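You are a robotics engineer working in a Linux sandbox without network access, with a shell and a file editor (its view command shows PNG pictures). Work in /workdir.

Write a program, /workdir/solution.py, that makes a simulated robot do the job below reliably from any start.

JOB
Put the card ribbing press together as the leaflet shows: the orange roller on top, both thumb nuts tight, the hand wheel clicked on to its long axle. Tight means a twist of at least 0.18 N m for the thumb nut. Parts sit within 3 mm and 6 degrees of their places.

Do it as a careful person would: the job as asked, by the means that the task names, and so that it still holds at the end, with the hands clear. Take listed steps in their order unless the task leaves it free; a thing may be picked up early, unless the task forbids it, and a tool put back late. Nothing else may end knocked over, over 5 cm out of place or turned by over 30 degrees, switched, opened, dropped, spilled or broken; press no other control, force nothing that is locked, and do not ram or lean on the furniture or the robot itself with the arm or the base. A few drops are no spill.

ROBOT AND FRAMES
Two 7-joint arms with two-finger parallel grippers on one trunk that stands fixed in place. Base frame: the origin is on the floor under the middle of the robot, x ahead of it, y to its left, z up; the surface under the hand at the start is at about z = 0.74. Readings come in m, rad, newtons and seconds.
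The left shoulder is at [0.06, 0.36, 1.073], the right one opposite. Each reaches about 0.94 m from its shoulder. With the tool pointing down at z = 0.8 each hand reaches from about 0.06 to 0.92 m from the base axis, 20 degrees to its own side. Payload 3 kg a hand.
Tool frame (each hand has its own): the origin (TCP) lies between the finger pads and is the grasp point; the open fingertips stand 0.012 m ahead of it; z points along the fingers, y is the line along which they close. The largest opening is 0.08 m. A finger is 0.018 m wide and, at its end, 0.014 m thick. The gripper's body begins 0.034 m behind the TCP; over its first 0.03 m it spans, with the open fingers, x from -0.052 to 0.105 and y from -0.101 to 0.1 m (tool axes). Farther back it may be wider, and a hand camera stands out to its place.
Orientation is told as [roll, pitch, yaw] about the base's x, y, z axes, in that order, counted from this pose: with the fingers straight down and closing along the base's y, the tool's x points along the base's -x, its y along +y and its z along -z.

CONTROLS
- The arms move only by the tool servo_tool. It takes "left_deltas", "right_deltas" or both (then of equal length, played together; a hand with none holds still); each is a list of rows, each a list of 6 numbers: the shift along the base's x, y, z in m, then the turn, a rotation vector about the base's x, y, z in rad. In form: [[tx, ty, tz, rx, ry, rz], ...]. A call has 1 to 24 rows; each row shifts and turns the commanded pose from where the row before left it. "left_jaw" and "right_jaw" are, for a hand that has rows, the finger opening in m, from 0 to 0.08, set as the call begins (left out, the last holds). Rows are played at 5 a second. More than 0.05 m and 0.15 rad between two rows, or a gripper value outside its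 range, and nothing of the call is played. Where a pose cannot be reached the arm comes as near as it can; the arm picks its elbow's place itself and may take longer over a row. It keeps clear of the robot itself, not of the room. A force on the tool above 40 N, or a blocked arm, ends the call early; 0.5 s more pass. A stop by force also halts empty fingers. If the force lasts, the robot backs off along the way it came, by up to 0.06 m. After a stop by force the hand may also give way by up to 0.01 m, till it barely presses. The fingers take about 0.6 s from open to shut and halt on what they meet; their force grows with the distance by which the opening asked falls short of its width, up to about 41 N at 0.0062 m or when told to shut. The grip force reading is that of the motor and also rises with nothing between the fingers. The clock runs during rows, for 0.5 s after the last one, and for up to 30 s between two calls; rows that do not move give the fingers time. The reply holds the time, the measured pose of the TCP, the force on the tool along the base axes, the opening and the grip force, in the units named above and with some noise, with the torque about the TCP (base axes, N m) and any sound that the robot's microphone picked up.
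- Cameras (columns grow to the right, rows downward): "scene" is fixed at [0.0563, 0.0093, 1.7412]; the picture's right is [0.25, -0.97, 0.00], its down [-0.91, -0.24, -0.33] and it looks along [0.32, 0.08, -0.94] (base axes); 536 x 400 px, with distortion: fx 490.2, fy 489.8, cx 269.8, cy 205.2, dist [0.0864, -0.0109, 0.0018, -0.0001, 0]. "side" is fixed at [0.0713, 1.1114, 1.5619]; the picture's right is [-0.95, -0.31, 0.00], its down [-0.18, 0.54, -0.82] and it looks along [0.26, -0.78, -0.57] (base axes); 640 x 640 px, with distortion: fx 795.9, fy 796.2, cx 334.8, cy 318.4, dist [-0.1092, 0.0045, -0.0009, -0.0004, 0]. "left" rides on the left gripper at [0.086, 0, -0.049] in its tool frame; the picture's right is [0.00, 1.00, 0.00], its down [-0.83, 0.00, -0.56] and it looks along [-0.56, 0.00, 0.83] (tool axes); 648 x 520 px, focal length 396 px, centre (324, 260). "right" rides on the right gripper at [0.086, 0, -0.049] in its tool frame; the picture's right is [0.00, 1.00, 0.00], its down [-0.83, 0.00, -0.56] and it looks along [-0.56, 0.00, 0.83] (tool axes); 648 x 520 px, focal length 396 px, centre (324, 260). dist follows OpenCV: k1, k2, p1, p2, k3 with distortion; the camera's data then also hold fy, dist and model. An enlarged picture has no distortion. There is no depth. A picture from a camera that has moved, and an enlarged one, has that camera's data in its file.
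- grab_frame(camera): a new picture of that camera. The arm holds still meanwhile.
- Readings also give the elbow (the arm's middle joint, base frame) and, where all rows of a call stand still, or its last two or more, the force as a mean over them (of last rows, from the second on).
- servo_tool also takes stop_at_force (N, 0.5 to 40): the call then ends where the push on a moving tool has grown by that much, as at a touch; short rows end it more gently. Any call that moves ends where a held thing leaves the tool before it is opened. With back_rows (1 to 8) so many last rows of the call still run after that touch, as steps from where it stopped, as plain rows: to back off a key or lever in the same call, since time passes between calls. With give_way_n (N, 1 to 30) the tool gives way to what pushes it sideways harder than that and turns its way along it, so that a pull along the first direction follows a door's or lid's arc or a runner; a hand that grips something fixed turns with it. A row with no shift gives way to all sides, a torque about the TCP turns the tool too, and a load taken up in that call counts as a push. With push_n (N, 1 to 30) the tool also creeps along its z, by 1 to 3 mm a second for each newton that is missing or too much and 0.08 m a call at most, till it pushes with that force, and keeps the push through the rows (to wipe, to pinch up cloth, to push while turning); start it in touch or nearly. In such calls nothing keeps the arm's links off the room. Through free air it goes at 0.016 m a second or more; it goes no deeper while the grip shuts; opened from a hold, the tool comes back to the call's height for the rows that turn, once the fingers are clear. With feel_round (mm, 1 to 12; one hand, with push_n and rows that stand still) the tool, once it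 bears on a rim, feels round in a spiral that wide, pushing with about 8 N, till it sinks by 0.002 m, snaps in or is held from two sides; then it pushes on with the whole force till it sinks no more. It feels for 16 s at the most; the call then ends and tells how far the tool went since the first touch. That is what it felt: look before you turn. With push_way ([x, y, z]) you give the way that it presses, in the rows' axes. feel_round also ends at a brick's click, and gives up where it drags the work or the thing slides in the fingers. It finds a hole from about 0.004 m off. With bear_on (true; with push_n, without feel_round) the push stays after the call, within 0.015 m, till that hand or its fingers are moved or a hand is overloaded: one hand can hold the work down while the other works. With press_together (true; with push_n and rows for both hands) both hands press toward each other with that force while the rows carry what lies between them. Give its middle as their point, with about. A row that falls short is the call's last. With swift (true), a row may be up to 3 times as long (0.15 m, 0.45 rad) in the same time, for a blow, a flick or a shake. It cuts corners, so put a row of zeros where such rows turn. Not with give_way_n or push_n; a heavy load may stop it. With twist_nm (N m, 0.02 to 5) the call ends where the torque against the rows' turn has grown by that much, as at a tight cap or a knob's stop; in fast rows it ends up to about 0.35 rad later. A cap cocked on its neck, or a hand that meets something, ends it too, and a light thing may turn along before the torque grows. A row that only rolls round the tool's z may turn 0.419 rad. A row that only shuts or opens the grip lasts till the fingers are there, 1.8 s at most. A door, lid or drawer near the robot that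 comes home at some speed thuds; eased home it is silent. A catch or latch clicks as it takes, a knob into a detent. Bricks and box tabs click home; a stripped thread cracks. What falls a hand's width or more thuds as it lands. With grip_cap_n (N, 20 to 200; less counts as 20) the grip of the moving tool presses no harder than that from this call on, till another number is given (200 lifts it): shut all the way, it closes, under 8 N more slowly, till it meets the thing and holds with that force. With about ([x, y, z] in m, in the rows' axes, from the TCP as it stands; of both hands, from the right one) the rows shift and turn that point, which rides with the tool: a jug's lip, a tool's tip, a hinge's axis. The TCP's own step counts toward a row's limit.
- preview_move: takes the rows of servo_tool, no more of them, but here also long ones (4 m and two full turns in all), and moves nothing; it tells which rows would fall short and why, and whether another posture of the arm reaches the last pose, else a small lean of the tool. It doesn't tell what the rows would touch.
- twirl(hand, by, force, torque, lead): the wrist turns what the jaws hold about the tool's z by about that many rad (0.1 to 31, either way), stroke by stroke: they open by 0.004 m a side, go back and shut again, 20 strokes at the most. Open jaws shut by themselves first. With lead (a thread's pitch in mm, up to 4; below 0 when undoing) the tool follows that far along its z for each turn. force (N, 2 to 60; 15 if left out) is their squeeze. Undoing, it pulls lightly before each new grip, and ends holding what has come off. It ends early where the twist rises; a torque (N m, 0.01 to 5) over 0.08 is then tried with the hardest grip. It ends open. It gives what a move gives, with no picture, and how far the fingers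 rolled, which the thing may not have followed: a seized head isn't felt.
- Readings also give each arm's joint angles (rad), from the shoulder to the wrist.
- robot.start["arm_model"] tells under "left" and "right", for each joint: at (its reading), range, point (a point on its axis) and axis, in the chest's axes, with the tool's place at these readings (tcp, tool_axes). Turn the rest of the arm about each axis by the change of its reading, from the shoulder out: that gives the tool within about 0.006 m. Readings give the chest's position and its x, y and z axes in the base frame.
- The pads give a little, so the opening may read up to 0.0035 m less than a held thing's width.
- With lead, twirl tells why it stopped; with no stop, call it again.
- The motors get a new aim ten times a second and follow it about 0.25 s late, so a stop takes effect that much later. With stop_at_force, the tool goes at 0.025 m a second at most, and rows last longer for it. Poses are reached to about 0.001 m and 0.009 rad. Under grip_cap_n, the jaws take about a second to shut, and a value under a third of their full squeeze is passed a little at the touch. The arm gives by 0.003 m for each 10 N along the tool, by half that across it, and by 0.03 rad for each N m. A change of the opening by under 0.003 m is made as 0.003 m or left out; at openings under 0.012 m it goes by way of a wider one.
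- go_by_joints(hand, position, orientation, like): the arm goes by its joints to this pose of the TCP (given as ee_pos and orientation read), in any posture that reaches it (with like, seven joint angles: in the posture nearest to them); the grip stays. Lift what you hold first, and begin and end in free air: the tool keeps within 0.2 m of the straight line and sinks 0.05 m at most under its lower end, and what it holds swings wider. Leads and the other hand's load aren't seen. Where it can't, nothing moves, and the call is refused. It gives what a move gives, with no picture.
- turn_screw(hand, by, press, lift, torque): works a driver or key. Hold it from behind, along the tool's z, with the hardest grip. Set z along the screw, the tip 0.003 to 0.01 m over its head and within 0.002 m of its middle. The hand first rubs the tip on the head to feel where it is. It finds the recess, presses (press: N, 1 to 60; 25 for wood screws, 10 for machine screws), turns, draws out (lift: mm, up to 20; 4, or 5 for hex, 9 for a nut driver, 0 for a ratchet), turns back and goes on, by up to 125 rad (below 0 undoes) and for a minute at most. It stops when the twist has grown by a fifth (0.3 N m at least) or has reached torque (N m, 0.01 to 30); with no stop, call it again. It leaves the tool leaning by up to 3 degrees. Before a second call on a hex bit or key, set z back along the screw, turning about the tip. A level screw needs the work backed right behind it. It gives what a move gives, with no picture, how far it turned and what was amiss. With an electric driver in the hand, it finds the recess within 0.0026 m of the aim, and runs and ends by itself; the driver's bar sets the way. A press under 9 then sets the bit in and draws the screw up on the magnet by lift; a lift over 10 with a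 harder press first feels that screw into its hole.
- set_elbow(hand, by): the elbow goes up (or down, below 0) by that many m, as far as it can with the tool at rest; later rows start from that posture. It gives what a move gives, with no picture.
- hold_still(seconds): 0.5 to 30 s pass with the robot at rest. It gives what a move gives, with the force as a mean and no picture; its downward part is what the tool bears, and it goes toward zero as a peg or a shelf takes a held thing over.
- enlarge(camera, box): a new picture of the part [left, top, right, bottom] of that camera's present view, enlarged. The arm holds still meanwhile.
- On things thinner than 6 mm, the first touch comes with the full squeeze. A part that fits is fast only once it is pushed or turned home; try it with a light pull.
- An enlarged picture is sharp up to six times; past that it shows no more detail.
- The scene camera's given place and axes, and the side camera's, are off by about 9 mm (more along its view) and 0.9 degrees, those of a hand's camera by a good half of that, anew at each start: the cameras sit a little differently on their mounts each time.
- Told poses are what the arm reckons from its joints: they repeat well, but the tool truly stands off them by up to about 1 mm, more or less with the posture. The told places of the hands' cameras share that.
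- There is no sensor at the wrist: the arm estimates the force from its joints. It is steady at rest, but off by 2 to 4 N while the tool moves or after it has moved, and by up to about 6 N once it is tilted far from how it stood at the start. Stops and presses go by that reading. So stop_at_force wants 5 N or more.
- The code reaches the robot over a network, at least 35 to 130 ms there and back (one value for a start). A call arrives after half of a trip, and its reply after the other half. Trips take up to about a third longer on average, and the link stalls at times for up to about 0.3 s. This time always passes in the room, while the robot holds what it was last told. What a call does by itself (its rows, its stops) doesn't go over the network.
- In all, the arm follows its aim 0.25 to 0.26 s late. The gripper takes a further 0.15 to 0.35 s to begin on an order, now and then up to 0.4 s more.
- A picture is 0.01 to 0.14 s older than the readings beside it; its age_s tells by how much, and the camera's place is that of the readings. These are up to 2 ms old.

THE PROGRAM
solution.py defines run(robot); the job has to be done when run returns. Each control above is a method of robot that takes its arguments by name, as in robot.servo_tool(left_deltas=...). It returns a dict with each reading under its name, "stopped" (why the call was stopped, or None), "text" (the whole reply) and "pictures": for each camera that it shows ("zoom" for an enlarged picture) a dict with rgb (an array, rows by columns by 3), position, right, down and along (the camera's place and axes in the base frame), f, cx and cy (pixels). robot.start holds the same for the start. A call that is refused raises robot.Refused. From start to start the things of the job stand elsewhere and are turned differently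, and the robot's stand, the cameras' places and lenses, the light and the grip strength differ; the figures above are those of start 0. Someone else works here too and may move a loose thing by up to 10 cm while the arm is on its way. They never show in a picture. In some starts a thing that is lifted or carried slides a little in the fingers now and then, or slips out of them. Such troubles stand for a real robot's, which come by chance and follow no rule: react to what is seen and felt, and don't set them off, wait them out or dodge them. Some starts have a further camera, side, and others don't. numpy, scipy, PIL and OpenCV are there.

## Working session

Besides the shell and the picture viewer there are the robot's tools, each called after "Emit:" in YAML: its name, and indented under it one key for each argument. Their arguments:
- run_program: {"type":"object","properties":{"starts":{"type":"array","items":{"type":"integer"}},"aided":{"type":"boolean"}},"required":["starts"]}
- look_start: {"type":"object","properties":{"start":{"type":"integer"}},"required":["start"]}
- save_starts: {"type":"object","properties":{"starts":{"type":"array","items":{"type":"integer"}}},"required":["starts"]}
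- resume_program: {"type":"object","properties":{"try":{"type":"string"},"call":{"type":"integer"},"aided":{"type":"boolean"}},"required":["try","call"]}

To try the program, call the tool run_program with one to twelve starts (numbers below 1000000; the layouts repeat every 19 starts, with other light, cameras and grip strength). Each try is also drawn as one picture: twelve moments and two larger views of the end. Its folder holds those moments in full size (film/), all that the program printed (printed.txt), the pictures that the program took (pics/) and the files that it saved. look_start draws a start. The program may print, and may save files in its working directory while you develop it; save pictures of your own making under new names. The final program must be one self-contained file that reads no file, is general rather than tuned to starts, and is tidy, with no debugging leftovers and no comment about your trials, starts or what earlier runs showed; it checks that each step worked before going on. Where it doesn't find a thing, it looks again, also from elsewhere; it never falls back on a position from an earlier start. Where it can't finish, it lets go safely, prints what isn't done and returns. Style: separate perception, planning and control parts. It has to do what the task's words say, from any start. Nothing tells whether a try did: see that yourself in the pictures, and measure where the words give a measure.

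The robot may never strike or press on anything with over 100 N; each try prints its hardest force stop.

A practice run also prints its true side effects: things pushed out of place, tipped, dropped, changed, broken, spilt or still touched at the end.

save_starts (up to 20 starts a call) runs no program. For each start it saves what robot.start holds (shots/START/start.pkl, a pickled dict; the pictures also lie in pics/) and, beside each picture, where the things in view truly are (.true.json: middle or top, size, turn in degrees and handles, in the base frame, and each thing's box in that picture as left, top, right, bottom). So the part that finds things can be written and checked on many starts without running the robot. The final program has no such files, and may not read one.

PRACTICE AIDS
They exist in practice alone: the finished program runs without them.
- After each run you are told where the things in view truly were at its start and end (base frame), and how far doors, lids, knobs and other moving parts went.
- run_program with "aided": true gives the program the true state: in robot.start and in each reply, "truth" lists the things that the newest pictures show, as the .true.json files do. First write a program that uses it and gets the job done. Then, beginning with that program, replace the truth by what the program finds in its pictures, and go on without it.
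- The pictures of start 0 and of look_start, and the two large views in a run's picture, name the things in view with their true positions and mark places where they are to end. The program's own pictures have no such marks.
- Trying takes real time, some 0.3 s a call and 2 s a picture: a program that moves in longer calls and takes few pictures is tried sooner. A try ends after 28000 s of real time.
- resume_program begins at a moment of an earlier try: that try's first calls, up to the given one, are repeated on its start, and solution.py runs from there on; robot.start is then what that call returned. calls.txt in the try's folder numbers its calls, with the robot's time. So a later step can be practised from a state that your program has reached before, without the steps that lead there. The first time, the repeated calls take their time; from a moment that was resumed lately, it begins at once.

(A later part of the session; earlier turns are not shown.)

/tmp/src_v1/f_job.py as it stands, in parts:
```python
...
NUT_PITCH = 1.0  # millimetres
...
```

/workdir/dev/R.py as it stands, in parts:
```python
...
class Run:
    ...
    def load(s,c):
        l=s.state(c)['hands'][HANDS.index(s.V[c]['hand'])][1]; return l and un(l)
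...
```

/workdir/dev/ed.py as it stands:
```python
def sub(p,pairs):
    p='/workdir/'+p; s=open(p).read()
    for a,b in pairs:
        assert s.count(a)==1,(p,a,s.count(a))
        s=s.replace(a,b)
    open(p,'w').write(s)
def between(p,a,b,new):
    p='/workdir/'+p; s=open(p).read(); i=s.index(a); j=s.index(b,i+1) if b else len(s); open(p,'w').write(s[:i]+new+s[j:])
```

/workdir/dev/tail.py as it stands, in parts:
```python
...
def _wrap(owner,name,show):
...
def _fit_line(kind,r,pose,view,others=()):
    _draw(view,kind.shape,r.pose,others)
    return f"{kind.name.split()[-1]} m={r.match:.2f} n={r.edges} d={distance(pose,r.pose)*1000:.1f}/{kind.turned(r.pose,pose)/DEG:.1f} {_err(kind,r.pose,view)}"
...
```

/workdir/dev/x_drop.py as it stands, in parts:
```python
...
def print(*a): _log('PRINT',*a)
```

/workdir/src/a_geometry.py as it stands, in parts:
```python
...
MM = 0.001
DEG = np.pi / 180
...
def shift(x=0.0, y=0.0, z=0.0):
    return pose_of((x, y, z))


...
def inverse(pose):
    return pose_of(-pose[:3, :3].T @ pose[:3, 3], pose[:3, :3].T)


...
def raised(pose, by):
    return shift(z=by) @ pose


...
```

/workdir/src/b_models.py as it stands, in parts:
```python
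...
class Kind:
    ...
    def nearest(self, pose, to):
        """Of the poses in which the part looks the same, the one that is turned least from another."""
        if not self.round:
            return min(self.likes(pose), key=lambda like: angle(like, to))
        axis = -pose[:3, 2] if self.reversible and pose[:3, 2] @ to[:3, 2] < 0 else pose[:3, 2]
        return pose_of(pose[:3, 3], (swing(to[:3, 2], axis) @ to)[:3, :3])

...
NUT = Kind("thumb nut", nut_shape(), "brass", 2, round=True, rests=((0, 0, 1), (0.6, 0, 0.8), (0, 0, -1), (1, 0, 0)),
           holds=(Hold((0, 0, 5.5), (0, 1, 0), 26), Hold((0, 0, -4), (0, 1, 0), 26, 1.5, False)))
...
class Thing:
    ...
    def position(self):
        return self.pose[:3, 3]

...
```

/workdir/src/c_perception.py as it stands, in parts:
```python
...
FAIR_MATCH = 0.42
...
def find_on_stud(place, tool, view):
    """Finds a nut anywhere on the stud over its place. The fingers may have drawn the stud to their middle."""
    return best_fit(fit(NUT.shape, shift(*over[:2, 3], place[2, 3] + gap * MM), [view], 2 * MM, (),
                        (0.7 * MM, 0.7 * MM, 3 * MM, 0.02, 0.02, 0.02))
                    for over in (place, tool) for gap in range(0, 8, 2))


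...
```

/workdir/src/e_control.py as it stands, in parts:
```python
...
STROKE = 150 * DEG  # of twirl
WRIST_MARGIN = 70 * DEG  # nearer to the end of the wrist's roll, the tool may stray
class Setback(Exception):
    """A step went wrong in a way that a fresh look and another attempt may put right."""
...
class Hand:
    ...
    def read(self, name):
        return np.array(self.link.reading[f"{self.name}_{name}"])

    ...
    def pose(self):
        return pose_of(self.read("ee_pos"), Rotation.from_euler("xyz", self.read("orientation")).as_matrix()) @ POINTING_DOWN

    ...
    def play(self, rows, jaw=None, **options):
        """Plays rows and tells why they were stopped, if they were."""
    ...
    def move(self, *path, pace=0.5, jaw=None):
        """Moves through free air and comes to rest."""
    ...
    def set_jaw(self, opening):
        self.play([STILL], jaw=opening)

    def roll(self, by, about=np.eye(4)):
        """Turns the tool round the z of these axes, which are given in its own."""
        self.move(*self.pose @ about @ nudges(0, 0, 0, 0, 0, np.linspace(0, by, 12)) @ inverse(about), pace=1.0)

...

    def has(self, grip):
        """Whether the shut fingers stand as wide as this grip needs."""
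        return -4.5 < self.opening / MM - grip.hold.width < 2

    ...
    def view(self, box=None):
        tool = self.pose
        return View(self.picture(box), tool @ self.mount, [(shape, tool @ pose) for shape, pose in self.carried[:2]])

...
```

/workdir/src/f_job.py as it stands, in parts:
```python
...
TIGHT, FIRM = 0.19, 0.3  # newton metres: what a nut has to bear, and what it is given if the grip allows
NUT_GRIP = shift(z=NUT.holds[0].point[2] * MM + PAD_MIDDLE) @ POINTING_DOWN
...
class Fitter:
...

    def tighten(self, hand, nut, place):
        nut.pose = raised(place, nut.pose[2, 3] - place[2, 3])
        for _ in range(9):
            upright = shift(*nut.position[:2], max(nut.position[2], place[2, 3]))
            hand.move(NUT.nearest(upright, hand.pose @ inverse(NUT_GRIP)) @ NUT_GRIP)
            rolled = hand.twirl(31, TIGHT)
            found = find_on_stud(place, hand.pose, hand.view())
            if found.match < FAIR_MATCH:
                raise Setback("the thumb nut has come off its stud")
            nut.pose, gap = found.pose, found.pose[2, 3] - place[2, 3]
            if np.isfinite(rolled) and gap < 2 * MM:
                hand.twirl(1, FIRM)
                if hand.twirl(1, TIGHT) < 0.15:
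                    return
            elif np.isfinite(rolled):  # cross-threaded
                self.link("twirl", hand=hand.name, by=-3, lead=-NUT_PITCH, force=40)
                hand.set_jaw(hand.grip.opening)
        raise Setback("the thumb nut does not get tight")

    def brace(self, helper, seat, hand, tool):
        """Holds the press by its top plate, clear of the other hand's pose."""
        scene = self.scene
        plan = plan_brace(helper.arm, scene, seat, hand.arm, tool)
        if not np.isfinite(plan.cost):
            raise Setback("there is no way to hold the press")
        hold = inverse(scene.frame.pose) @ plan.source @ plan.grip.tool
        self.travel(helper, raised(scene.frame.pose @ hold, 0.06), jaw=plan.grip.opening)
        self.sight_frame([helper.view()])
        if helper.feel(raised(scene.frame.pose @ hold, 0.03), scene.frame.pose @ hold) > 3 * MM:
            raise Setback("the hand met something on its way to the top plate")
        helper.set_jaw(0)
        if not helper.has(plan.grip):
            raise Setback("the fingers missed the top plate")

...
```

```bash
cd /workdir && cat dev/build.py dev/tail.py dev/chk.py dev/s.sh dev/g.sh; cat dev/t_tw2.py; ls runs | tail -20
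```

```text
"""build.py [final] | [resume RUN CALL] [extra.py]"""
import glob,sys,pickle
a=sys.argv[1:]
s=''.join(open(f).read() for f in sorted(glob.glob('/workdir/src/[a-y]_*.py')))
if a[:1]!=['final']:
    s+=open('/workdir/dev/tail.py').read()
    st=None
    if a[:1]==['resume']:
        st=[x for x in pickle.load(open(f'/workdir/runs/{a[1]}/log.pkl','rb'))['states'] if x['call']==int(a[2])][-1]; a=a[3:]
    s+=f'_RESUME={st!r}\n'
    for f in a: s+=open(f).read() if f.endswith('.py') else f+'\n'
compile(s,'solution.py','exec'); open('/workdir/solution.py','w').write(s)


# ---- dev tail
import pickle as _pk, sys as _sys, time as _tm, traceback as _tb, base64 as _b64
np.set_printoptions(suppress=True,linewidth=200,precision=2)
_L=dict(calls=[],views=[],states=[]); _txt=open('dev.txt','w'); _F=[None]
_SEATS=LOWER_BLOCK_SEATS+GREY_ROLLER_SEATS+PLATFORM_SEATS+UPPER_BLOCK_SEATS+ORANGE_ROLLER_SEATS+PLATE_SEATS+NUT_SEATS+WHEEL_SEATS
_KINDS=list(KIT)+[BOARD,LEAFLET_SPACE,ROLLER_CRADLE,WHEEL_CRADLE]
def _log(*a):
    t=_F[0].link.reading.get('time',0) if _F[0] else 0
    _txt.write(f'[{len(_L["calls"])} {t:.0f}s] '+' '.join(str(x) for x in a)+'\n'); _txt.flush()
_print=print
def print(*a): _log('PRINT',*a); _print(*[str(x)[:160] for x in a])
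def _th(t): return (_KINDS.index(t.kind),t.pose.tolist(),_SEATS.index(t.seat) if t.seat else None)
def _un(t): return Thing(_KINDS[t[0]],np.array(t[1]),None if t[2] is None else _SEATS[t[2]])
def _state(f):
    s=f.scene
    return dict(call=len(_L['calls']),model=_L['model'],hands=[(h.mount.tolist(),h.load and _th(h.load),h.load and grips_of(h.load.kind).index(h.grip)) for h in f.hands.values()],
        scene=s and (s.board.tolist(),[_th(t) for t in s.fixtures],[_th(t) for t in s.parts]))
def _restore(f,st):
    for h,(m,l,g) in zip(f.hands.values(),st['hands']):
        h.mount=np.array(m); h.load=l and _un(l); h.grip=l and grips_of(h.load.kind)[g]
    b,fx,ps=st['scene']; f.scene=Scene(np.array(b),np.array(fx[1][1])); f.scene.fixtures=[_un(t) for t in fx]; f.scene.parts=[_un(t) for t in ps]
_call=Link.__call__
def _call2(self,control,**a):
    _L['states'].append(_state(_F[0]))
    r=_call(self,control,**a)
    _L['calls'].append((control,a,{k:v for k,v in r.items() if k!='pictures'},[{k:v for k,v in p.items() if k!='rgb'} for p in (r.get('pictures') or {}).values()]))
    _x={k:v for k,v in r.items() if v!='' and not k.startswith(('left','right','chest','text','truth','pictures','time','stopped','stops so'))}
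    if _x: _log('  extra',_x)
    if r.get('stopped'): _log('  stopped:',r['stopped'][:200])
    return r
Link.__call__=_call2
_view=Hand.view
def _view2(self,box=None):
    v=_view(self,box); v.call=len(_L['calls']); v.truth=_L['calls'][-1][2].get('truth')
    _L['views'].append(dict(call=v.call,hand=self.name,tool=self.pose,pose=v.pose,opening=self.opening)); return v
Hand.view=_view2
def _wrap(owner,name,show):
    f=getattr(owner,name) if not isinstance(owner,dict) else owner[name]
    def g(*a,**k):
        t=_tm.process_time(); r=f(*a,**k)
        try: m=show(r,_sys._getframe(1).f_code.co_name,*a,**k)
        except Exception as e: m='logging Error '+repr(e)
        if m: _log(name,m,f'({_tm.process_time()-t:.0f}s)' if _tm.process_time()-t>3 else '')
        return r
    owner.__setitem__(name,g) if isinstance(owner,dict) else setattr(owner,name,g)
def _err(kind,pose,view):
    T=[t for t in getattr(view,'truth',None) or [] if t['name'].split()[-1]==kind.name.split()[-1]]
    if not T: return ''
    mid=apply(pose,(kind.shape.low+kind.shape.high)/2); t=min(T,key=lambda t:np.linalg.norm(mid-t['centre']))
    return f"err {np.round((mid-t['centre'])*1000,1)} t{tilt(pose)/DEG:.0f}/{t['tilt']}"
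def _draw(view,shape,pose,others):
    if not hasattr(view,'call'): return
    if not hasattr(view,'drawn'): view.drawn=view.rgb[:,:,::-1].copy(); view.n=0
    col=[(0,0,255),(255,0,255),(0,255,0),(255,0,0)][view.n%4]; view.n+=1
    for p in view.project(apply(pose,shape.points[visible_edges(shape,pose,view,others)])): cv2.circle(view.drawn,(int(p[0]*16),int(p[1]*16)),14,col,-1,cv2.LINE_AA,4)
    cv2.imwrite(f'o{view.call:03d}.jpg',view.drawn[::-1,::-1])
def _fit_line(kind,r,pose,view,others=()):
    _draw(view,kind.shape,r.pose,others)
    return f"{kind.name.split()[-1]} m={r.match:.2f} n={r.edges} d={distance(pose,r.pose)*1000:.1f}/{kind.turned(r.pose,pose)/DEG:.1f} {_err(kind,r.pose,view)}"
_G=globals()
_wrap(_G,'fit',lambda r,w,shape,pose,views,*a,**k:w=='reach_for' and _fit_line([x for x in KIT if x.shape is shape][0],r,pose,views[-1]))
_wrap(_G,'fit_mount',lambda r,*a:f'{r.match:.2f}'); _wrap(_G,'find_board',lambda r,*a:f'{r.match:.2f} {r.pose[:3,3]}')
_wrap(_G,'identify',lambda r,w,kinds,close,*a,**k:w=='find_parts' and (_draw(close,r[0].shape,r[1].pose,()),f"{r[0].name} m={r[1].match:.2f} at {np.round(r[1].pose[:3,3]*1000)} tilt {tilt(r[1].pose)/DEG:.0f} {_err(r[0],r[1].pose,close)}")[1])
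_wrap(_G,'find_again',lambda r,w,p,v,s:_fit_line(p.kind,r,p.pose,v))
_wrap(_G,'find_in_hand',lambda r,w,p,v,t:_fit_line(p.kind,r,t@p.pose,v))
_wrap(_G,'find_frame',lambda r,w,s,v,reach:_fit_line(FRAME,r,s.frame.pose,v[-1],s.around(s.frame)))
_wrap(_G,'find_in_seat',lambda r,w,p,seat,v,s:_fit_line(p.kind,r,s.frame.pose@seat.pose,v,s.around(p)))
_wrap(_G,'find_on_stud',lambda r,w,p,v:_fit_line(NUT,r,p,v)+f' gap {(r.pose-p)[2,3]*1000:.1f}')
_showtr=lambda t,*a,**k:'NONE' if not np.isfinite(t.cost) else f"{t.part.kind.name} {t.cost:.1f} {t.arm.name} hold {np.round(t.grip.hold.point).astype(int)} gc {t.grip.cost:.1f} tilt {180-tilt(t.source@t.grip.tool)/DEG:.0f} "+('' if t.target is None else f"{180-tilt(t.target@t.grip.tool)/DEG:.0f} slide {t.slide*1000:.0f} {'' if t.seat else 'STOPOVER'}")
_wrap(_G,'plan_transfer',_showtr); _wrap(_G,'plan_dragging',lambda t,*a:_showtr(t)+('' if t.target is None else f' DRAG {(t.target-t.source)[:2,3]*1000}')); _wrap(_G,'plan_handover',_showtr); _wrap(_G,'plan_brace',lambda t,w,*a,**k:w=='brace' and _showtr(t))
_wrap(Hand,'feel',lambda r,w,h,*p,**k:f"{w} short {r*1000:.1f} F {h.read('wrist_force')}")
_wrap(Hand,'set_jaw',lambda r,w,h,o:f"{h.name} {h.opening*1000:.1f} {h.read('grasp_force')}N" if o==0 else None)
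_init=Fitter.__init__
def _init2(self,robot):
    if _RESUME: robot.start['arm_model']=_RESUME['model']
    _L['model']=robot.start['arm_model']; _init(self,robot); _F[0]=self
    if _RESUME: _restore(self,_RESUME)
Fitter.__init__=_init2
_run=run
def run(robot):
    if _RESUME and 'left_ee_pos' not in robot.start: robot.start.update(robot.hold_still(seconds=0.5))
    try: (_EXPERIMENT or _run)(robot)
    except Exception: _log(_tb.format_exc()); _print(_tb.format_exc()[-600:])
    finally: _log('END'); _pk.dump(_L,open('log.pkl','wb'))
_EXPERIMENT=None
"""chk.py GLOB : wheel touch, wheel confirm, bad lower_in, nut test per run"""
import sys,glob,re,pickle
for d in sorted(glob.glob('/workdir/runs/'+sys.argv[1])):
    t=open(d+'/dev.txt').read()
    f=lambda p:[float(x) for x in re.findall(p,t)]
    C=pickle.load(open(d+'/log.pkl','rb'))['calls']
    tw=[(c[1]['torque'],round(c[2]['fingers rolled'],2),'T' if 'torque asked' in (c[2]['stopped'] or '') else '-') for c in C if c[0]=='twirl' and c[1]['by']==1 and c[1]['torque']<0.25]
    seat=[(m[0],m[1],m[2]) for m in re.findall(r'find_in_seat (\w+) m=(\S+) n=\d+ d=([\d.]+)',t) if float(m[2])>1.4 or float(m[1])<0.5]
    print(d.split('start')[-1],'wheel',f(r'click_on short ([\d.]+)'),f(r'find_in_seat wheel.*d=([\d.]+)/'),'low',[x for x in f(r'lower_in short ([\d.]+)') if x>8 or 2.5<x<5],'nuts',' '.join(f'{b}{c}' for a,b,c in tw),*[' '.join(s) for s in seat])
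#!/bin/bash
# s.sh GLOB : short digest of runs
for d in /workdir/runs/$1; do echo "== $(basename $d)"; grep -E "PRINT|heard|Error|DROP|STOPOVER|plan_transfer NONE|DRAG" $d/dev.txt | grep -v "assembled\|Setback: x$\|thud\|'snap'" | cut -c1-${2:-130} | head -${3:-14}; done
g(){ awk -F'[][ ]' -v a=$2 -v b=$3 '$2>=a && $2<=b' /workdir/runs/$1/dev.txt | grep -E "$4" | sed 's/ [0-9]*s\]/]/; s/PRINT //; s/Setback: //; s/plan_transfer/plan/' | cut -c1-120; }
import sys,glob,pickle,numpy as np
for d in sorted(glob.glob('/workdir/runs/'+sys.argv[1])):
    C=pickle.load(open(d+'/log.pkl','rb'))['calls']; s='';li=-99; gf=0
    for i,c in enumerate(C):
        if c[0]=='twirl':
            h=c[1]['hand']
            if i-li>7: s+=f" || {h[0]}{max(k[2].get(h+'_grasp_force',0) for k in C[i-8:i]):.0f}N"
            li=i; s+=f" {'L' if c[1]['by']>2 else 'F' if c[1].get('torque',0)>.25 else 't'}{c[2]['fingers rolled']:.1f}{'T' if 'torque asked' in (c[2]['stopped'] or '') else ''}"
    print(d.split('start')[-1],s)
031_start119
031_start120
031_start122
031_start123
031_start98
031_start99
032_start124
032_start125
032_start126
032_start127
032_start128
032_start129
032_start130
032_start131
032_start132
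032_start133
032_start134
032_start135
033_start133
034_start133
```

```bash
cd /workdir/dev && python t_tw2.py '032*'; python - <<'E'
import pickle,numpy as np
C=pickle.load(open('/workdir/runs/032_start133/log.pkl','rb'))['calls']
for i in range(232,256):
    c=C[i]; h='right'
    print(i+1,c[0],{k:v for k,v in c[1].items() if 'deltas' not in k},c[2].get('time'),c[2].get(h+'_ee_pos'),c[2].get(h+'_joint angles',[0])[-1],c[2].get(h+'_opening'),c[2].get(h+'_wrist_force'),c[2].get('fingers rolled'),(c[2].get('stopped') or '')[:100])
import json
M=pickle.load(open('/workdir/runs/032_start133/log.pkl','rb'))['model']
print(M['right'])
E
cat /workdir/runs/034_start133/printed.txt; grep -n "roll_sense" /workdir/src/*.py
```

```text
124  || l33N L19.4 L15.4T F1.0 t0.2T L0.3T F1.0 t1.0 L0.3T F1.0 t0.0T || r34N L19.7 L16.9T F1.0 t0.0T
125  || r30N L20.1 L17.9 L8.2 L0.4T F1.0 t1.0 L7.8T F1.0 t1.0 L1.4T F1.0 t1.0 L0.4T F1.0 t1.0 L8.2T F1.0 t0.0T || r29N L19.4 L16.7T F1.0 t0.0T
126  || l27N L19.4 L15.4T F1.0 t0.0T || r27N L19.4 L17.3T F1.0 t1.0 L0.0T F1.0 t0.0T
127  || l27N L19.4 L15.4T F1.0 t0.3T L1.0T F1.0 t0.8T L4.2T F1.0 t0.8T L0.0T F1.0 t1.0 L0.0T F1.0 t0.0T || l26N L19.5 L15.4T F1.0 t0.0T
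128  || l41N L19.4 L15.4T F1.0 t0.3T L3.9T F1.0 t0.3T L4.6T F1.0 t1.0 L5.0T F1.0 t1.0 L1.9T F1.0 t1.0 L4.1T F1.0 t1.0 L7.1T F1.0 t0.5T L1.0T F1.0 t0.0T || r41N L19.4 L17.4T F1.0 t0.0T
129  || l31N L19.4 L15.4T F1.0 t0.4T L13.5 L4.7 L3.6T F1.0 t0.2T L4.1T F1.0 t0.3T L4.3T F1.0 t0.4T L0.5T F1.0 t0.0T || l31N L19.4 L16.4 L6.9T F1.0 t0.0T
130  || l29N L19.4 L15.4T F1.0 t1.0 L0.0T F1.0 t0.0T || l29N L19.7 L15.6T F1.0 t0.0T
131  || l43N L19.4 L15.4T F1.0 t0.2T L0.0T F1.0 t0.0T || l43N L19.9 L17.8T F0.0T t0.0T
132  || l32N L19.4 L15.4T F1.0 t0.0T || l32N L19.7 L15.6T F1.0 t0.0T
133  || r24N L19.9 L16.5T F1.0 t1.0 L0.4T F1.0 t0.0T || r24N L19.9 L16.7T F1.0 t0.2T L0.0T F1.0 t0.0T
134  || l33N L19.4 L15.4T F1.0 t1.0 L3.1T F1.0 t0.0T || r33N L19.4 L17.0T F1.0 t1.0 L16.8 L0.0T F1.0 t0.0T
135  || l35N L19.5 L15.6T F1.0 t0.3T L4.2T F1.0 t1.0 L0.4T F1.0 t0.0T || l36N L19.5 L15.4T F1.0 t0.4T L4.6T F1.0 t0.3T L0.0T F1.0 t0.0T
233 grab_frame {'camera': 'right'} None None 0 None None None 
234 servo_tool {} 418.7 [0.4623, 0.1829, 0.9079] 0.208 0.0251 [-0.4, -0.5, -2.4] None 
235 servo_tool {} 420.0 [0.4625, 0.182, 0.8778] 0.213 0.0251 [-0.3, 0.5, 0.4] None 
236 grab_frame {'camera': 'right'} None None 0 None None None 
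237 servo_tool {'stop_at_force': 8} 421.6 [0.4635, 0.1836, 0.8705] 0.206 0.0253 [0.1, 0.8, -3.3] None stopped in row 4 (right hand): the force on the tool changed by as much as was asked; the commanded 
238 servo_tool {} 424.5 [0.4638, 0.1825, 0.8701] 1.457 0.0253 [2.2, 1.7, -2.8] None 
239 servo_tool {'right_jaw': 0.036000000000000004} 425.9 [0.4639, 0.1826, 0.8702] 1.459 0.0363 [-0.5, -0.4, 0.8] None 
240 servo_tool {} 427.1 [0.4614, 0.182, 0.8715] 1.438 0.0363 [-0.7, -0.4, -1.6] None 
241 servo_tool {} 432.4 [0.4616, 0.182, 0.8717] -1.534 0.0363 [0.0, -0.7, -3.2] None 
242 servo_tool {} 433.4 [0.4616, 0.1819, 0.8718] -1.597 0.0363 [-2.4, -0.5, -1.5] None 
243 twirl {'hand': 'right', 'by': 31, 'lead': 1.0, 'torque': 0.19} 498.7 [0.4626, 0.1825, 0.8691] 2.07 0.0387 [0.2, 0.1, -0.7] 19.897 
244 grab_frame {'camera': 'right'} None None 0 None None None 
245 servo_tool {} 499.9 [0.4623, 0.1828, 0.8655] 2.08 0.0387 [-0.4, 0.8, -1.5] None 
246 servo_tool {} 505.5 [0.4628, 0.1825, 0.865] -0.843 0.0387 [0.3, -0.6, 0.5] None 
247 servo_tool {} 507.4 [0.4623, 0.1825, 0.865] -1.515 0.0387 [0.3, 0.0, -0.7] None 
248 twirl {'hand': 'right', 'by': 31, 'lead': 1.0, 'torque': 0.19} 577.8 [0.4622, 0.1828, 0.8616] -0.394 0.0398 [1.2, -0.5, 0.6] 16.476 the twist at the wrist rose to the torque asked for
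249 grab_frame {'camera': 'right'} None None 0 None None None 
250 twirl {'hand': 'right', 'by': 1, 'lead': 1.0, 'torque': 0.3} 585.8 [0.4624, 0.1826, 0.8615] 0.508 0.0389 [-0.6, -0.4, 0.4] 0.995 
251 servo_tool {} 588.0 [0.4622, 0.1828, 0.8615] -0.188 0.0389 [0.0, -0.2, -1.2] None 
252 twirl {'hand': 'right', 'by': 1, 'lead': 1.0, 'torque': 0.19} 594.7 [0.4624, 0.1826, 0.8614] 0.721 0.0403 [2.1, -1.5, -0.3] 0.995 
253 servo_tool {} 595.8 [0.4626, 0.1826, 0.864] 0.719 0.0403 [0.4, -0.2, -1.3] None 
254 servo_tool {} 600.6 [0.4614, 0.1828, 0.864] -1.642 0.0403 [-0.5, -2.2, 0.3] None 
255 twirl {'hand': 'right', 'by': 31, 'lead': 1.0, 'torque': 0.19} 613.8 [0.4615, 0.1829, 0.8641] -1.29 0.0398 [0.7, -0.8, -1.0] 0.367 the twist at the wrist rose to the torque asked for
256 grab_frame {'camera': 'right'} None None 0 None None None 
{'at': [0.18396, -0.31922, 0.14765, 2.34049, 0.05288, 1.11998, 0.30334], 'range': [[-2.86234, 2.86234], [-1.72788, 1.72788], [-2.86234, 2.86234], [0.10472, 3.03687], [-2.86234, 2.86234], [-0.57596, 3.12414], [-3.64774, 2.07694]], 'point': [[0.06, -0.36, 0.0], [0.06, -0.36, 0.0], [-0.0375, -0.3781, 0.3], [0.0364, -0.352, 0.3256], [0.3993, -0.2347, 0.2316], [0.3993, -0.2347, 0.2316], [0.483, -0.2085, 0.1244]], 'axis': [[0.0, 0.0, 1.0], [-0.183, 0.9831, 0.0], [-0.3086, -0.0574, 0.9495], [-0.3182, 0.9469, -0.0462], [0.8585, 0.2672, -0.4378], [-0.2965, 0.955, 0.0014], [-0.0026, 0.0007, -1.0]], 'slides': [False, False, False, False, False, False, False], 'tcp': [0.4828, -0.2085, 0.0244], 'tool_axes': [[-1.0, 0.0023, 0.0026], [0.0023, 1.0, 0.0007], [-0.0026, 0.0007, -1.0]]}
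servo 0 0.03 0.24T(0.17) 0.04T(0.28) 0.32(0.2) | -20.0 fr -89.0 
servo 0 0.06 0.33(0.15) 0.32(0.06) 0.07T(0.16) | -20.0 fr -89.0 
servo 0 0.1 0.32(0.17) 0.32(0.01) 0.15T(0.21) | -20.0 fr -89.0 
servo 1 0.15 0.01T(0.0) 0.02T(0.03) 0.02T(0.05) 0.02T(-0.05) | -19.0 fr -89.0 
servo 1 0.19 0.20T(0.04) 0.01T(0.0) 0.01T(-0.02) 0.01T(-0.07) | -19.0 fr -89.0 
servo 1 0.23 0.01T(0.09) 0.02T(0.05) 0.02T(0.03) 0.01T(0.03) | -20.0 fr -89.0 
servo 1 0.27 0.01T(0.06) 0.02T(-0.02) 0.02T(0.0) 0.01T(-0.05) | -22.0 fr -89.0 
servo 1 0.32 0.01T(0.04) 0.03T(0.13) 0.02T(0.07) 0.01T(0.18) | -22.0 fr -89.0 
servo 1 0.4 0.32(0.08) 0.23T(0.14) 0.32(0.27) | -24.0 fr -89.0 
60 0.3 0.30T(14s) 0.99(8s) 0.02T(13s) 0.99(7s) | -25.0 fr -89.0 
60 0.4 0.99(7s) 0.99(7s) 0.99(8s) 0.99(7s) | -27.0 fr -89.0 
60 0.6 0.99(7s) 0.99(7s) 0.99(7s) | -28.0 fr -89.0 
/workdir/src/d_planning.py:30:        self.roll_sense = np.sign(self.axes[6] @ self.tool[:3, 2])
/workdir/src/d_planning.py:54:        joints[:, 6] = (bearing - yaw) * self.roll_sense
/workdir/src/e_control.py:83:        return max(self.arm.roll_sense * (end[6] - self.read("joint angles")[6]) for end in (self.arm.low, self.arm.high))
```

```bash
cd /workdir && grep -h "stopped" runs/034_start133/dev.txt | sed 's/^\[[^]]*\]//; s/row [0-9]*/row N/' | sort | uniq -c; python - <<'E'
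import pickle,glob,collections
n=collections.Counter()
for d in sorted(glob.glob('/workdir/runs/0[23]*')):
    try: C=pickle.load(open(d+'/log.pkl','rb'))['calls']
    except Exception: continue
    for c in C:
        if c[0]=='twirl':
            n[(c[1]['by']<0,(c[2]['stopped'] or '')[:120])]+=1
print(n)
C=pickle.load(open('/workdir/runs/034_start133/log.pkl','rb'))['calls']
for c in C:
    if c[1].get('twist_nm')==0.27: print(c[2]['text']); break
E
grep -h find_on_stud runs/032*/dev.txt | head -3
```

```text
     25    stopped: stopped in row N (right hand): the torque grew by the amount asked; the commanded pose is now the measured one
      2    stopped: the twist at the wrist rose to the torque asked for
Counter({(False, ''): 445, (False, 'the twist at the wrist rose to the torque asked for'): 364, (False, 'the force on the tool passed its limit at 56 N (the readings are from after the stop); the commanded pose is now the mea'): 1, (False, 'the jaws are shut, and hold nothing'): 1, (False, 'the arm has no room for the strokes'): 1})
time: 682.6
left_ee_pos: [0.27, 0.7195, 1.0799]
left_orientation: [-0.007, 0.004, 0.999]
left_wrist_force: [-0.5, -1.9, 0.6]
left_ft_torque: [0.44, -0.08, 0.03]
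left_opening: 0.0385
left_grasp_force: 0.1
left_joint angles: [-0.923, -0.407, -0.112, 2.468, -0.042, 1.082, -0.009]
left_elbow: [0.0232, 0.326, 1.3961]
right_ee_pos: [0.4618, 0.183, 0.8617]
right_orientation: [0.002, -0.002, 2.494]
right_wrist_force: [-0.5, -1.2, 0.7]
right_ft_torque: [-0.08, 0.28, 0.06]
right_opening: 0.0246
right_grasp_force: 23.8
right_joint angles: [0.487, 0.719, 0.52, 1.684, -0.445, 0.86, -1.3]
right_elbow: [0.273, -0.201, 1.2633]
right joints allow a turn about the tool's z of: [4.014, -2.618]
chest position: [-0.0, -0.0, 1.073]
chest axes: [[1.0, 0.0, 0.0], [0.0, 1.0, 0.0], [0.0, 0.0, 1.0]]
stopped in row 3 (right hand): the torque grew by the amount asked; the commanded pose is now the measured one
[284 563s] find_on_stud logging Error TypeError('<lambda>() takes 4 positional arguments but 5 were given') 
[289 633s] find_on_stud logging Error TypeError('<lambda>() takes 4 positional arguments but 5 were given') 
[297 685s] find_on_stud logging Error TypeError('<lambda>() takes 4 positional arguments but 5 were given') 
```

```bash
cd /workdir && cat dev/ed.py && grep -n "STROKE\|WRIST_MARGIN\|TIGHT\|FIRM\|twirl" src/*.py
```

```text
def sub(p,pairs):
    p='/workdir/'+p; s=open(p).read()
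    for a,b in pairs:
        assert s.count(a)==1,(p,a,s.count(a))
        s=s.replace(a,b)
    open(p,'w').write(s)
def between(p,a,b,new):
    p='/workdir/'+p; s=open(p).read(); i=s.index(a); j=s.index(b,i+1) if b else len(s); open(p,'w').write(s[:i]+new+s[j:])
src/e_control.py:9:STROKE = 150 * DEG  # of twirl
src/e_control.py:10:WRIST_MARGIN = 70 * DEG  # nearer to the end of the wrist's roll, the tool may stray
src/e_control.py:144:    def twirl(self, by, torque):
src/e_control.py:146:        lacking = min(by, STROKE) + WRIST_MARGIN - self.roll_left
src/e_control.py:149:        reply = self.link("twirl", hand=self.name, by=by, lead=NUT_PITCH, torque=torque)
src/f_job.py:10:TIGHT, FIRM = 0.19, 0.3  # newton metres: what a nut has to bear, and what it is given if the grip allows
src/f_job.py:362:            rolled = hand.twirl(31, TIGHT)
src/f_job.py:368:                hand.twirl(1, FIRM)
src/f_job.py:369:                if hand.twirl(1, TIGHT) < 0.15:
src/f_job.py:372:                self.link("twirl", hand=hand.name, by=-3, lead=-NUT_PITCH, force=40)
```

```bash
cd /workdir && cp -r src src_bak_032 && cd dev && python - <<'E'
from ed import *
sub('src/e_control.py',[
("STROKE = 150 * DEG  # of twirl\n","STROKE = 180 * DEG  # how far a nut is turned in one grip\n"),
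])
between('src/e_control.py','    def twirl(self, by, torque):','    def has(self, grip):','''    def wind_back(self, stroke):
        """Rolls the open hand back till the wrist has room for a stroke that tightens."""
        lacking = stroke + WRIST_MARGIN - self.roll_left
        if lacking > 0:
            self.roll(-lacking)

    def twirl(self, strokes, torque):
        """Screws on what is between the open fingers, and tells whether it resisted."""
        for _ in range(strokes):
            self.wind_back(STROKE)
            if self.link("twirl", hand=self.name, by=STROKE, lead=NUT_PITCH, torque=torque)["stopped"]:
                return True
        return False

    def twist(self, torque):
        """Slowly tightens what is between the open fingers, in the hardest grip. Tells whether it bore the torque."""
        self.wind_back(0)
        self.set_jaw(0)
        stopped = self.play([[0, 0, 0, *0.02 * self.pose[:3, 2]]] * 16, twist_nm=torque)
        self.set_jaw(self.grip.opening)
        return "torque grew" in (stopped or "")

''')
sub('src/e_control.py',[("[[0, 0, 0, *0.02 * self.pose[:3, 2]]] * 16","[np.r_[0, 0, 0, 0.02 * self.pose[:3, 2]].tolist()] * 16")])
sub('src/f_job.py',[("TIGHT, FIRM = 0.19, 0.3 ","TIGHT, FIRM = 0.22, 0.3 ")])
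between('src/f_job.py','    def tighten(self, hand, nut, place):','    def brace(','''    def tighten(self, hand, nut, place):
        """Turns the nut down, a few strokes between looks, till it lies on the plate and bears a twist twice over."""
        nut.pose = raised(place, nut.pose[2, 3] - place[2, 3])
        for _ in range(12):
            upright = shift(*nut.position[:2], max(nut.position[2], place[2, 3]))
            hand.move(NUT.nearest(upright, hand.pose @ inverse(NUT_GRIP)) @ NUT_GRIP)
            resisted = hand.twirl(3, TIGHT)
            hand.set_jaw(hand.grip.opening)
            found = find_on_stud(place, hand.pose, hand.view())
            if found.match < FAIR_MATCH:
                raise Setback("the thumb nut has come off its stud")
            nut.pose, gap = found.pose, found.pose[2, 3] - place[2, 3]
            if (resisted or gap < MM) and hand.twist(TIGHT):
                if gap > 2 * MM:  # cross-threaded
                    self.link("twirl", hand=hand.name, by=-STROKE, lead=-NUT_PITCH, force=40)
                    hand.set_jaw(hand.grip.opening)
                elif hand.twist(FIRM) or hand.twist(TIGHT):
                    return
        raise Setback("the thumb nut does not get tight")

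''')
sub('dev/tail.py',[("lambda r,w,p,v:_fit_line(NUT","lambda r,w,p,t,v:_fit_line(NUT"),
("_wrap(Hand,'set_jaw'","_wrap(Hand,'twist',lambda r,w,h,t:f'{t} {r}'); _wrap(Hand,'twirl',lambda r,w,h,n,t:f\"{r} j {h.read('joint angles')}\")\n_wrap(Hand,'set_jaw'")])
sub('dev/chk.py',[("' '.join(f'{b}{c}' for a,b,c in tw)","' '.join(m[0]+m[1] if m[0] else 'g'+m[2] for m in re.findall(r'twist 0(\\S+) (.)|gap (\\S+)',t))")])
E
cd /workdir && python dev/build.py
```

```text
(no output)
```

Emit:
run_program:
  starts: [114,115,116,117]

```text
start 114: the program ran to its end; ended at 1676 s after 825 calls; force stops 0; side effects: none; picture: runs/035_start114/film.png
truly, at the start (base frame, m): press frame middle [0.484, 0.109, 0.802], turned -89.0 degrees; bearing block middle [0.569, 0.462, 0.763], turned 138.0 degrees; bearing block middle [0.277, 0.354, 0.763], turned 74.0 degrees; bearing block middle [0.582, 0.236, 0.763], turned -116.0 degrees; bearing block middle [0.272, 0.304, 0.763], turned 58.0 degrees; ribbed roller middle [0.364, 0.377, 0.765], turned 0.0 degrees; ribbed roller middle [0.374, -0.172, 0.765], turned 6.0 degrees; feed platform middle [0.456, 0.443, 0.777], turned -16.0 degrees; feed platform middle [0.587, -0.173, 0.777], turned 17.0 degrees; top plate middle [0.352, 0.037, 0.756], turned 89.0 degrees; thumb nut middle [0.362, 0.251, 0.755], turned 39.0 degrees; thumb nut middle [0.277, 0.097, 0.755], turned -108.0 degrees; hand wheel middle [0.46, -0.222, 0.776], turned -92.0 degrees; ribbing press leaflet middle [0.765, 0.145, 0.873], turned -87.0 degrees; black project board middle [0.424, 0.108, 0.751], turned -89.0 degrees; folded teal t-shirt middle [0.596, -0.482, 0.771], turned -89.0 degrees
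truly, at the end (base frame, m): press frame middle [0.484, 0.109, 0.802], turned -89.0 degrees; bearing block middle [0.485, 0.034, 0.787], turned 91.0 degrees; bearing block middle [0.482, 0.184, 0.817], turned 91.0 degrees; bearing block middle [0.513, 0.158, 0.781], turned -85.0 degrees; bearing block middle [0.482, 0.184, 0.787], turned 91.0 degrees; ribbed roller middle [0.483, 0.109, 0.792], turned -179.0 degrees; ribbed roller middle [0.374, -0.172, 0.765], turned 7.0 degrees; feed platform middle [0.436, 0.108, 0.791], turned -89.0 degrees; feed platform middle [0.531, 0.11, 0.791], turned 91.0 degrees; top plate middle [0.352, 0.037, 0.756], turned 89.0 degrees; thumb nut middle [0.362, 0.252, 0.755], turned 39.0 degrees; thumb nut middle [0.277, 0.097, 0.755], turned -108.0 degrees; hand wheel middle [0.46, -0.222, 0.776], turned -135.0 degrees
Setback: stopped in row 13 (left hand): the held thing left the tool
Setback: the feed platform does not go in
Setback: there is no way to take the part
Setback: there is no way to take the part
Setback: the bearing block is not where it was
Setback: the bearing block is not where it was
Setback: the bearing block is not where it was
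Setback: there is no way to take the part
Setback: the bearing block is not where it was
Not finished. Still to be fitted: top plate, orange roller, hand wheel, bearing block, thumb nut

start 115: the program ran to its end; ended at 1038 s after 417 calls; force stops 0; side effects: none; picture: runs/035_start115/film.png
truly, at the start (base frame, m): press frame middle [0.6, -0.016, 0.802], turned -6.0 degrees; bearing block middle [0.551, -0.144, 0.763], turned -126.0 degrees; bearing block middle [0.424, 0.124, 0.763], turned -29.0 degrees; bearing block middle [0.397, 0.241, 0.763], turned -76.0 degrees; bearing block middle [0.559, 0.107, 0.763], turned -138.0 degrees; ribbed roller middle [0.466, 0.266, 0.765], turned -1.0 degrees; ribbed roller middle [0.457, -0.283, 0.765], turned 5.0 degrees; feed platform middle [0.625, 0.382, 0.777], turned -27.0 degrees; feed platform middle [0.671, -0.383, 0.777], turned 35.0 degrees; top plate middle [0.426, -0.003, 0.756], turned -91.0 degrees; thumb nut middle [0.409, -0.133, 0.755], turned 95.0 degrees; thumb nut middle [0.592, -0.217, 0.755], turned -44.0 degrees; hand wheel middle [0.541, -0.335, 0.776], turned -91.0 degrees; black project board middle [0.516, -0.004, 0.751], turned -91.0 degrees
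truly, at the end (base frame, m): press frame middle [0.6, -0.016, 0.802], turned -6.0 degrees; bearing block middle [0.675, -0.023, 0.787], turned 174.0 degrees; bearing block middle [0.526, -0.009, 0.787], turned -6.0 degrees; bearing block middle [0.525, -0.009, 0.817], turned -5.0 degrees; bearing block middle [0.676, -0.023, 0.817], turned 175.0 degrees; ribbed roller middle [0.6, -0.016, 0.792], turned -96.0 degrees; ribbed roller middle [0.591, -0.015, 0.822], turned -95.0 degrees; feed platform middle [0.596, -0.063, 0.791], turned 174.0 degrees; feed platform middle [0.606, 0.03, 0.791], turned 174.0 degrees; top plate middle [0.6, -0.015, 0.84], turned 174.0 degrees; thumb nut middle [0.677, -0.004, 0.855], turned 95.0 degrees; thumb nut middle [0.524, -0.028, 0.855], turned -38.0 degrees; hand wheel middle [0.497, -0.006, 0.822], turned 85.0 degrees
The press is assembled.

start 116: the program ran to its end; ended at 1047 s after 465 calls; force stops 0; side effects: none; picture: runs/035_start116/film.png
truly, at the start (base frame, m): press frame middle [0.541, 0.114, 0.802], turned -89.0 degrees; bearing block middle [0.353, 0.446, 0.763], turned -30.0 degrees; bearing block middle [0.608, 0.388, 0.763], turned -112.0 degrees; bearing block middle [0.458, 0.523, 0.763], turned -171.0 degrees; bearing block middle [0.5, 0.345, 0.763], turned -106.0 degrees; ribbed roller middle [0.424, 0.383, 0.765], turned -3.0 degrees; ribbed roller middle [0.429, -0.166, 0.765], turned 4.0 degrees; feed platform middle [0.6, 0.493, 0.777], turned -18.0 degrees; feed platform middle [0.551, -0.059, 0.777], turned 140.0 degrees; top plate middle [0.33, 0.273, 0.756], turned 73.0 degrees; thumb nut middle [0.642, 0.332, 0.755], turned 96.0 degrees; thumb nut middle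 [0.363, -0.066, 0.755], turned -21.0 degrees; hand wheel middle [0.514, -0.216, 0.776], turned -93.0 degrees; black project board middle [0.481, 0.114, 0.751], turned -89.0 degrees; ribbing press leaflet middle [0.793, 0.158, 0.873], turned -85.0 degrees
truly, at the end (base frame, m): press frame middle [0.541, 0.114, 0.802], turned -89.0 degrees; bearing block middle [0.542, 0.039, 0.817], turned -89.0 degrees; bearing block middle [0.541, 0.19, 0.787], turned -90.0 degrees; bearing block middle [0.54, 0.19, 0.817], turned 91.0 degrees; bearing block middle [0.542, 0.04, 0.787], turned -90.0 degrees; ribbed roller middle [0.541, 0.114, 0.792], turned 0.0 degrees; ribbed roller middle [0.541, 0.106, 0.822], turned 1.0 degrees; feed platform middle [0.494, 0.113, 0.791], turned -89.0 degrees; feed platform middle [0.588, 0.115, 0.791], turned 90.0 degrees; top plate middle [0.541, 0.115, 0.84], turned 90.0 degrees; thumb nut middle [0.561, 0.04, 0.855], turned 58.0 degrees; thumb nut middle [0.521, 0.189, 0.855], turned 7.0 degrees; hand wheel middle [0.542, 0.012, 0.822], turned -180.0 degrees
Setback: the bearing block is not where it was
Setback: stopped in row 11 (left hand): the held thing left the tool
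Setback: stopped in row 12 (right hand): the held thing left the tool
The press is assembled.

start 117: the program ran to its end; ended at 968 s after 389 calls; force stops 0; side effects: none; picture: runs/035_start117/film.png
truly, at the start (base frame, m): press frame middle [0.636, 0.051, 0.802], turned 73.0 degrees; bearing block middle [0.454, 0.126, 0.763], turned 48.0 degrees; bearing block middle [0.833, 0.344, 0.755], turned -26.0 degrees; bearing block middle [0.446, 0.261, 0.763], turned 17.0 degrees; bearing block middle [0.73, 0.246, 0.763], turned 170.0 degrees; ribbed roller middle [0.52, 0.27, 0.765], turned -3.0 degrees; ribbed roller middle [0.52, -0.279, 0.765], turned 4.0 degrees; feed platform middle [0.675, 0.421, 0.777], turned 81.0 degrees; feed platform middle [0.636, -0.412, 0.777], turned -178.0 degrees; top plate middle [0.485, 0.0, 0.756], turned -90.0 degrees; thumb nut middle [0.423, -0.037, 0.755], turned -97.0 degrees; thumb nut middle [0.645, -0.231, 0.755], turned -158.0 degrees; hand wheel middle [0.605, -0.33, 0.776], turned -91.0 degrees; folded teal t-shirt middle [0.746, -0.582, 0.771], turned -89.0 degrees; folded teal t-shirt middle [0.749, -0.578, 0.75], turned -91.0 degrees; black project board middle [0.575, 0.0, 0.751], turned -90.0 degrees
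truly, at the end (base frame, m): press frame middle [0.636, 0.051, 0.802], turned 73.0 degrees; bearing block middle [0.614, -0.02, 0.817], turned -107.0 degrees; bearing block middle [0.658, 0.123, 0.787], turned -107.0 degrees; bearing block middle [0.614, -0.02, 0.787], turned -107.0 degrees; bearing block middle [0.658, 0.123, 0.817], turned 73.0 degrees; ribbed roller middle [0.636, 0.051, 0.792], turned -17.0 degrees; ribbed roller middle [0.633, 0.044, 0.822], turned 163.0 degrees; feed platform middle [0.681, 0.037, 0.791], turned 72.0 degrees; feed platform middle [0.592, 0.065, 0.791], turned -107.0 degrees; top plate middle [0.636, 0.052, 0.84], turned -107.0 degrees; thumb nut middle [0.632, -0.026, 0.855], turned -97.0 degrees; thumb nut middle [0.64, 0.129, 0.855], turned -142.0 degrees; hand wheel middle [0.606, -0.047, 0.822], turned -17.0 degrees
The press is assembled.
```

```bash
cd /workdir; python dev/chk.py '035*'; cd dev; ./s.sh '035_start114'; . g.sh; g 035_start114 0 900 "PRINT|plan_transfer|heard|identify.*block|plan_drag|find_again block" | head -90
```

```text
114 wheel [] [] low [33.6, 34.0, 31.4, 30.4, 31.0] nuts 
115 wheel [18.0, 2.7] [0.9] low [] nuts g3.7 g2.2 g0.9 .22F g-0.8 .22T .3F .22T g4.0 g2.8 g0.2 .22F g-0.3 .22T .3T
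116 wheel [3.0] [0.2] low [] nuts g3.5 g2.3 g0.4 .22F g-0.3 .22T .3T g3.6 g2.1 g0.6 .22F g-0.1 .22T .3T
117 wheel [3.6] [0.2] low [] nuts g4.0 g2.9 g1.1 g-0.1 .22T .3T g4.2 g2.6 g0.7 .22F g-0.5 .22F g-0.2 .22T .3T
== 035_start114
[42 59s] PRINT Setback: stopped in row 13 (left hand): the held thing left the tool
[159 276s] PRINT Setback: the feed platform does not go in
[273 475s] plan_transfer NONE (13s)
[273 475s] PRINT Setback: there is no way to take the part
[334 613s] plan_transfer NONE (13s)
[334 613s] plan_dragging bearing block 0.3 left hold [ 0 15  1] gc 0.0 tilt 0 0 slide 0 STOPOVER DRAG [ 0. 40.] (4s)
[338 644s] PRINT Setback: there is no way to take the part
[447 884s] PRINT Setback: the bearing block is not where it was
[536 1055s] plan_transfer bearing block 2.9 right hold [9 0 8] gc 0.5 tilt 17 15 slide 0 STOPOVER 
[545 1084s] PRINT Setback: the bearing block is not where it was
[636 1264s] plan_transfer bearing block 3.6 left hold [9 0 8] gc 0.5 tilt 26 15 slide 0 STOPOVER 
[648 1305s] PRINT Setback: the bearing block is not where it was
[749 1496s] plan_transfer NONE (12s)
[749 1496s] PRINT Setback: there is no way to take the part
[24] identify bearing block m=0.88 at [568. 464. 762.] tilt 1  
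[25] identify bearing block m=0.75 at [580. 237. 762.] tilt 0  
[26] identify bearing block m=0.83 at [275. 355. 764.] tilt 4  
[27] identify bearing block m=0.74 at [270. 304. 765.] tilt 3  
[32] plan bearing block 1.2 left hold [0 0 7] gc 0.0 tilt 0 0 slide 26  
[35] find_again block m=0.82 n=314 d=1.1/0.3  
[42] stopped in row 13 (left hand): the held thing left the tool
[60] identify bearing block m=0.88 at [569. 463. 762.] tilt 1  
[61] identify bearing block m=0.72 at [271. 304. 765.] tilt 3  
[62] identify bearing block m=0.90 at [517. 135. 783.] tilt 1  
[63] identify bearing block m=0.84 at [275. 354. 764.] tilt 4  
[68] plan bearing block 1.2 left hold [0 0 7] gc 0.0 tilt 1 0 slide 26  
[71] find_again block m=0.87 n=316 d=1.4/0.4  
[86] plan bearing block 2.9 right hold [0 0 7] gc 0.0 tilt 17 15 slide 26  
[91] find_again block m=0.81 n=274 d=2.2/3.1  
[105] plan grey roller 1.5 right hold [  0   0 -10] gc 0.2 tilt 17 15 slide 0  
[122] plan feed platform 0.3 left hold [54  8 26] gc 0.3 tilt 0 0 slide 0  
[159] the feed platform does not go in
[181] identify bearing block m=0.81 at [275. 354. 764.] tilt 4  
[186] identify bearing block m=0.09 at [512. 151. 784.] tilt 18  
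[187] identify bearing block m=0.03 at [ 569. -489.  753.] tilt 92  
[192] identify bearing block m=0.03 at [500. 180. 859.] tilt 73  
[193] identify bearing block m=0.10 at [513. 149. 784.] tilt 17  
[198] identify bearing block m=0.09 at [511. 148. 787.] tilt 18  
[199] identify bearing block m=0.31 at [530. 149. 782.] tilt 66  
[200] identify bearing block m=0.07 at [ 555. -455.  755.] tilt 1  
[205] identify bearing block m=0.31 at [522. 131. 782.] tilt 117  
[206] identify bearing block m=0.49 at [518. 158. 778.] tilt 13  (3s)
[207] identify bearing block m=0.06 at [ 564. -470.  760.] tilt 70  
[211] identify bearing block m=0.09 at [511. 148. 788.] tilt 18  
[212] identify bearing block m=0.11 at [451. 190. 766.] tilt 87  
[215] identify bearing block m=0.94 at [512. 148. 788.] tilt 18  (3s)
[215] plan feed platform 0.3 left hold [54 -8 26] gc 0.3 tilt 0 0 slide 0  
[238] plan feed platform 0.4 left hold [54 -8 26] gc 0.3 tilt 1 0 slide 0  
[255] plan bearing block 1.1 right hold [0 0 7] gc 0.0 tilt 34 30 slide 0  
[259] find_again block m=0.83 n=216 d=2.4/4.6  
[273] plan NONE (13s)
[273] plan_dragging NONE 
[273] there is no way to take the part
[288] identify bearing block m=0.02 at [480. 191. 836.] tilt 24  
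[291] identify bearing block m=0.13 at [479. 168. 829.] tilt 103  
[292] identify bearing block m=0.06 at [505. 177. 777.] tilt 91  
[293] identify bearing block m=0.05 at [ 563. -472.  761.] tilt 26  
[298] identify bearing block m=0.05 at [487. 218. 816.] tilt 91  
[299] identify bearing block m=0.20 at [499. 194. 761.] tilt 90  
[304] identify bearing block m=0.03 at [504. 155. 763.] tilt 1  
[305] identify bearing block m=0.03 at [ 555. -456.  755.] tilt 3  
[310] identify bearing block m=0.04 at [487. 195. 821.] tilt 177  
[311] identify bearing block m=0.51 at [516. 212. 763.] tilt 179  
[312] identify bearing block m=0.08 at [510. 184. 769.] tilt 23  
[313] identify bearing block m=0.04 at [ 562. -464.  761.] tilt 78  
[318] identify bearing block m=0.34 at [519. 198. 765.] tilt 161  
[319] identify bearing block m=0.11 at [479. 161. 821.] tilt 4  
[320] identify bearing block m=0.04 at [513.  22. 769.] tilt 102  
[323] identify bearing block m=0.29 at [506. 191. 785.] tilt 152  (3s)
[324] identify bearing block m=0.05 at [481. 159. 820.] tilt 176  
[327] identify bearing block m=0.28 at [438. 193. 763.] tilt 180  (3s)
[330] identify bearing block m=0.12 at [485. 174. 825.] tilt 0  
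[334] identify bearing block m=0.62 at [539. 245. 763.] tilt 88  
[334] plan NONE (13s)
[334] plan_dragging bearing block 0.3 left hold [ 0 15  1] gc 0.0 tilt 0 0 slide 0 STOPOVER DRAG [ 0. 40.] (4s)
[338] there is no way to take the part
[352] identify bearing block m=0.03 at [478. 191. 836.] tilt 20  
[355] identify bearing block m=0.22 at [520. 219. 763.] tilt 177  
[356] identify bearing block m=0.08 at [491. 154. 821.] tilt 23  
[357] identify bearing block m=0.05 at [ 564. -471.  761.] tilt 25  
[362] identify bearing block m=0.07 at [486. 216. 816.] tilt 89  
[363] identify bearing block m=0.12 at [490. 181. 809.] tilt 88  
[368] identify bearing block m=0.13 at [ 373. -178.  761.] tilt 94  
[369] identify bearing block m=0.02 at [499. 155. 775.] tilt 90  
[370] identify bearing block m=0.05 at [ 565. -476.  760.] tilt 158  
[375] identify bearing block m=0.03 at [487. 195. 819.] tilt 177  
[376] identify bearing block m=0.38 at [516. 219. 768.] tilt 71  
[377] identify bearing block m=0.14 at [506. 176. 783.] tilt 160  
[378] identify bearing block m=0.05 at [ 562. -462.  761.] tilt 80  
[382] identify bearing block m=0.19 at [519. 189. 763.] tilt 4  (3s)
[383] identify bearing block m=0.06 at [481. 159. 820.] tilt 5  
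[386] identify bearing block m=0.34 at [519. 198. 765.] tilt 161  
[387] identify bearing block m=0.12 at [472. 145. 826.] tilt 27  
[388] identify bearing block m=0.04 at [482.  49. 816.] tilt 24  
[391] identify bearing block m=0.11 at [439. 195. 763.] tilt 90  
[395] identify bearing block m=0.17 at [475. 165. 821.] tilt 92  (3s)
[399] identify bearing block m=0.15 at [490. 166. 824.] tilt 88  
[402] identify bearing block m=0.25 at [478. 194. 832.] tilt 87  (3s)
[403] identify bearing block m=0.02 at [508. 160. 769.] tilt 103  
[406] identify bearing block m=0.01 at [489. 192. 849.] tilt 103  
[411] identify bearing block m=0.34 at [501. 190. 786.] tilt 161  (3s)
[412] identify bearing block m=0.11 at [480. 161. 821.] tilt 3  
[413] identify bearing block m=0.05 at [520.  34. 768.] tilt 108  
[416] identify bearing block m=0.29 at [510. 191. 781.] tilt 148  
```

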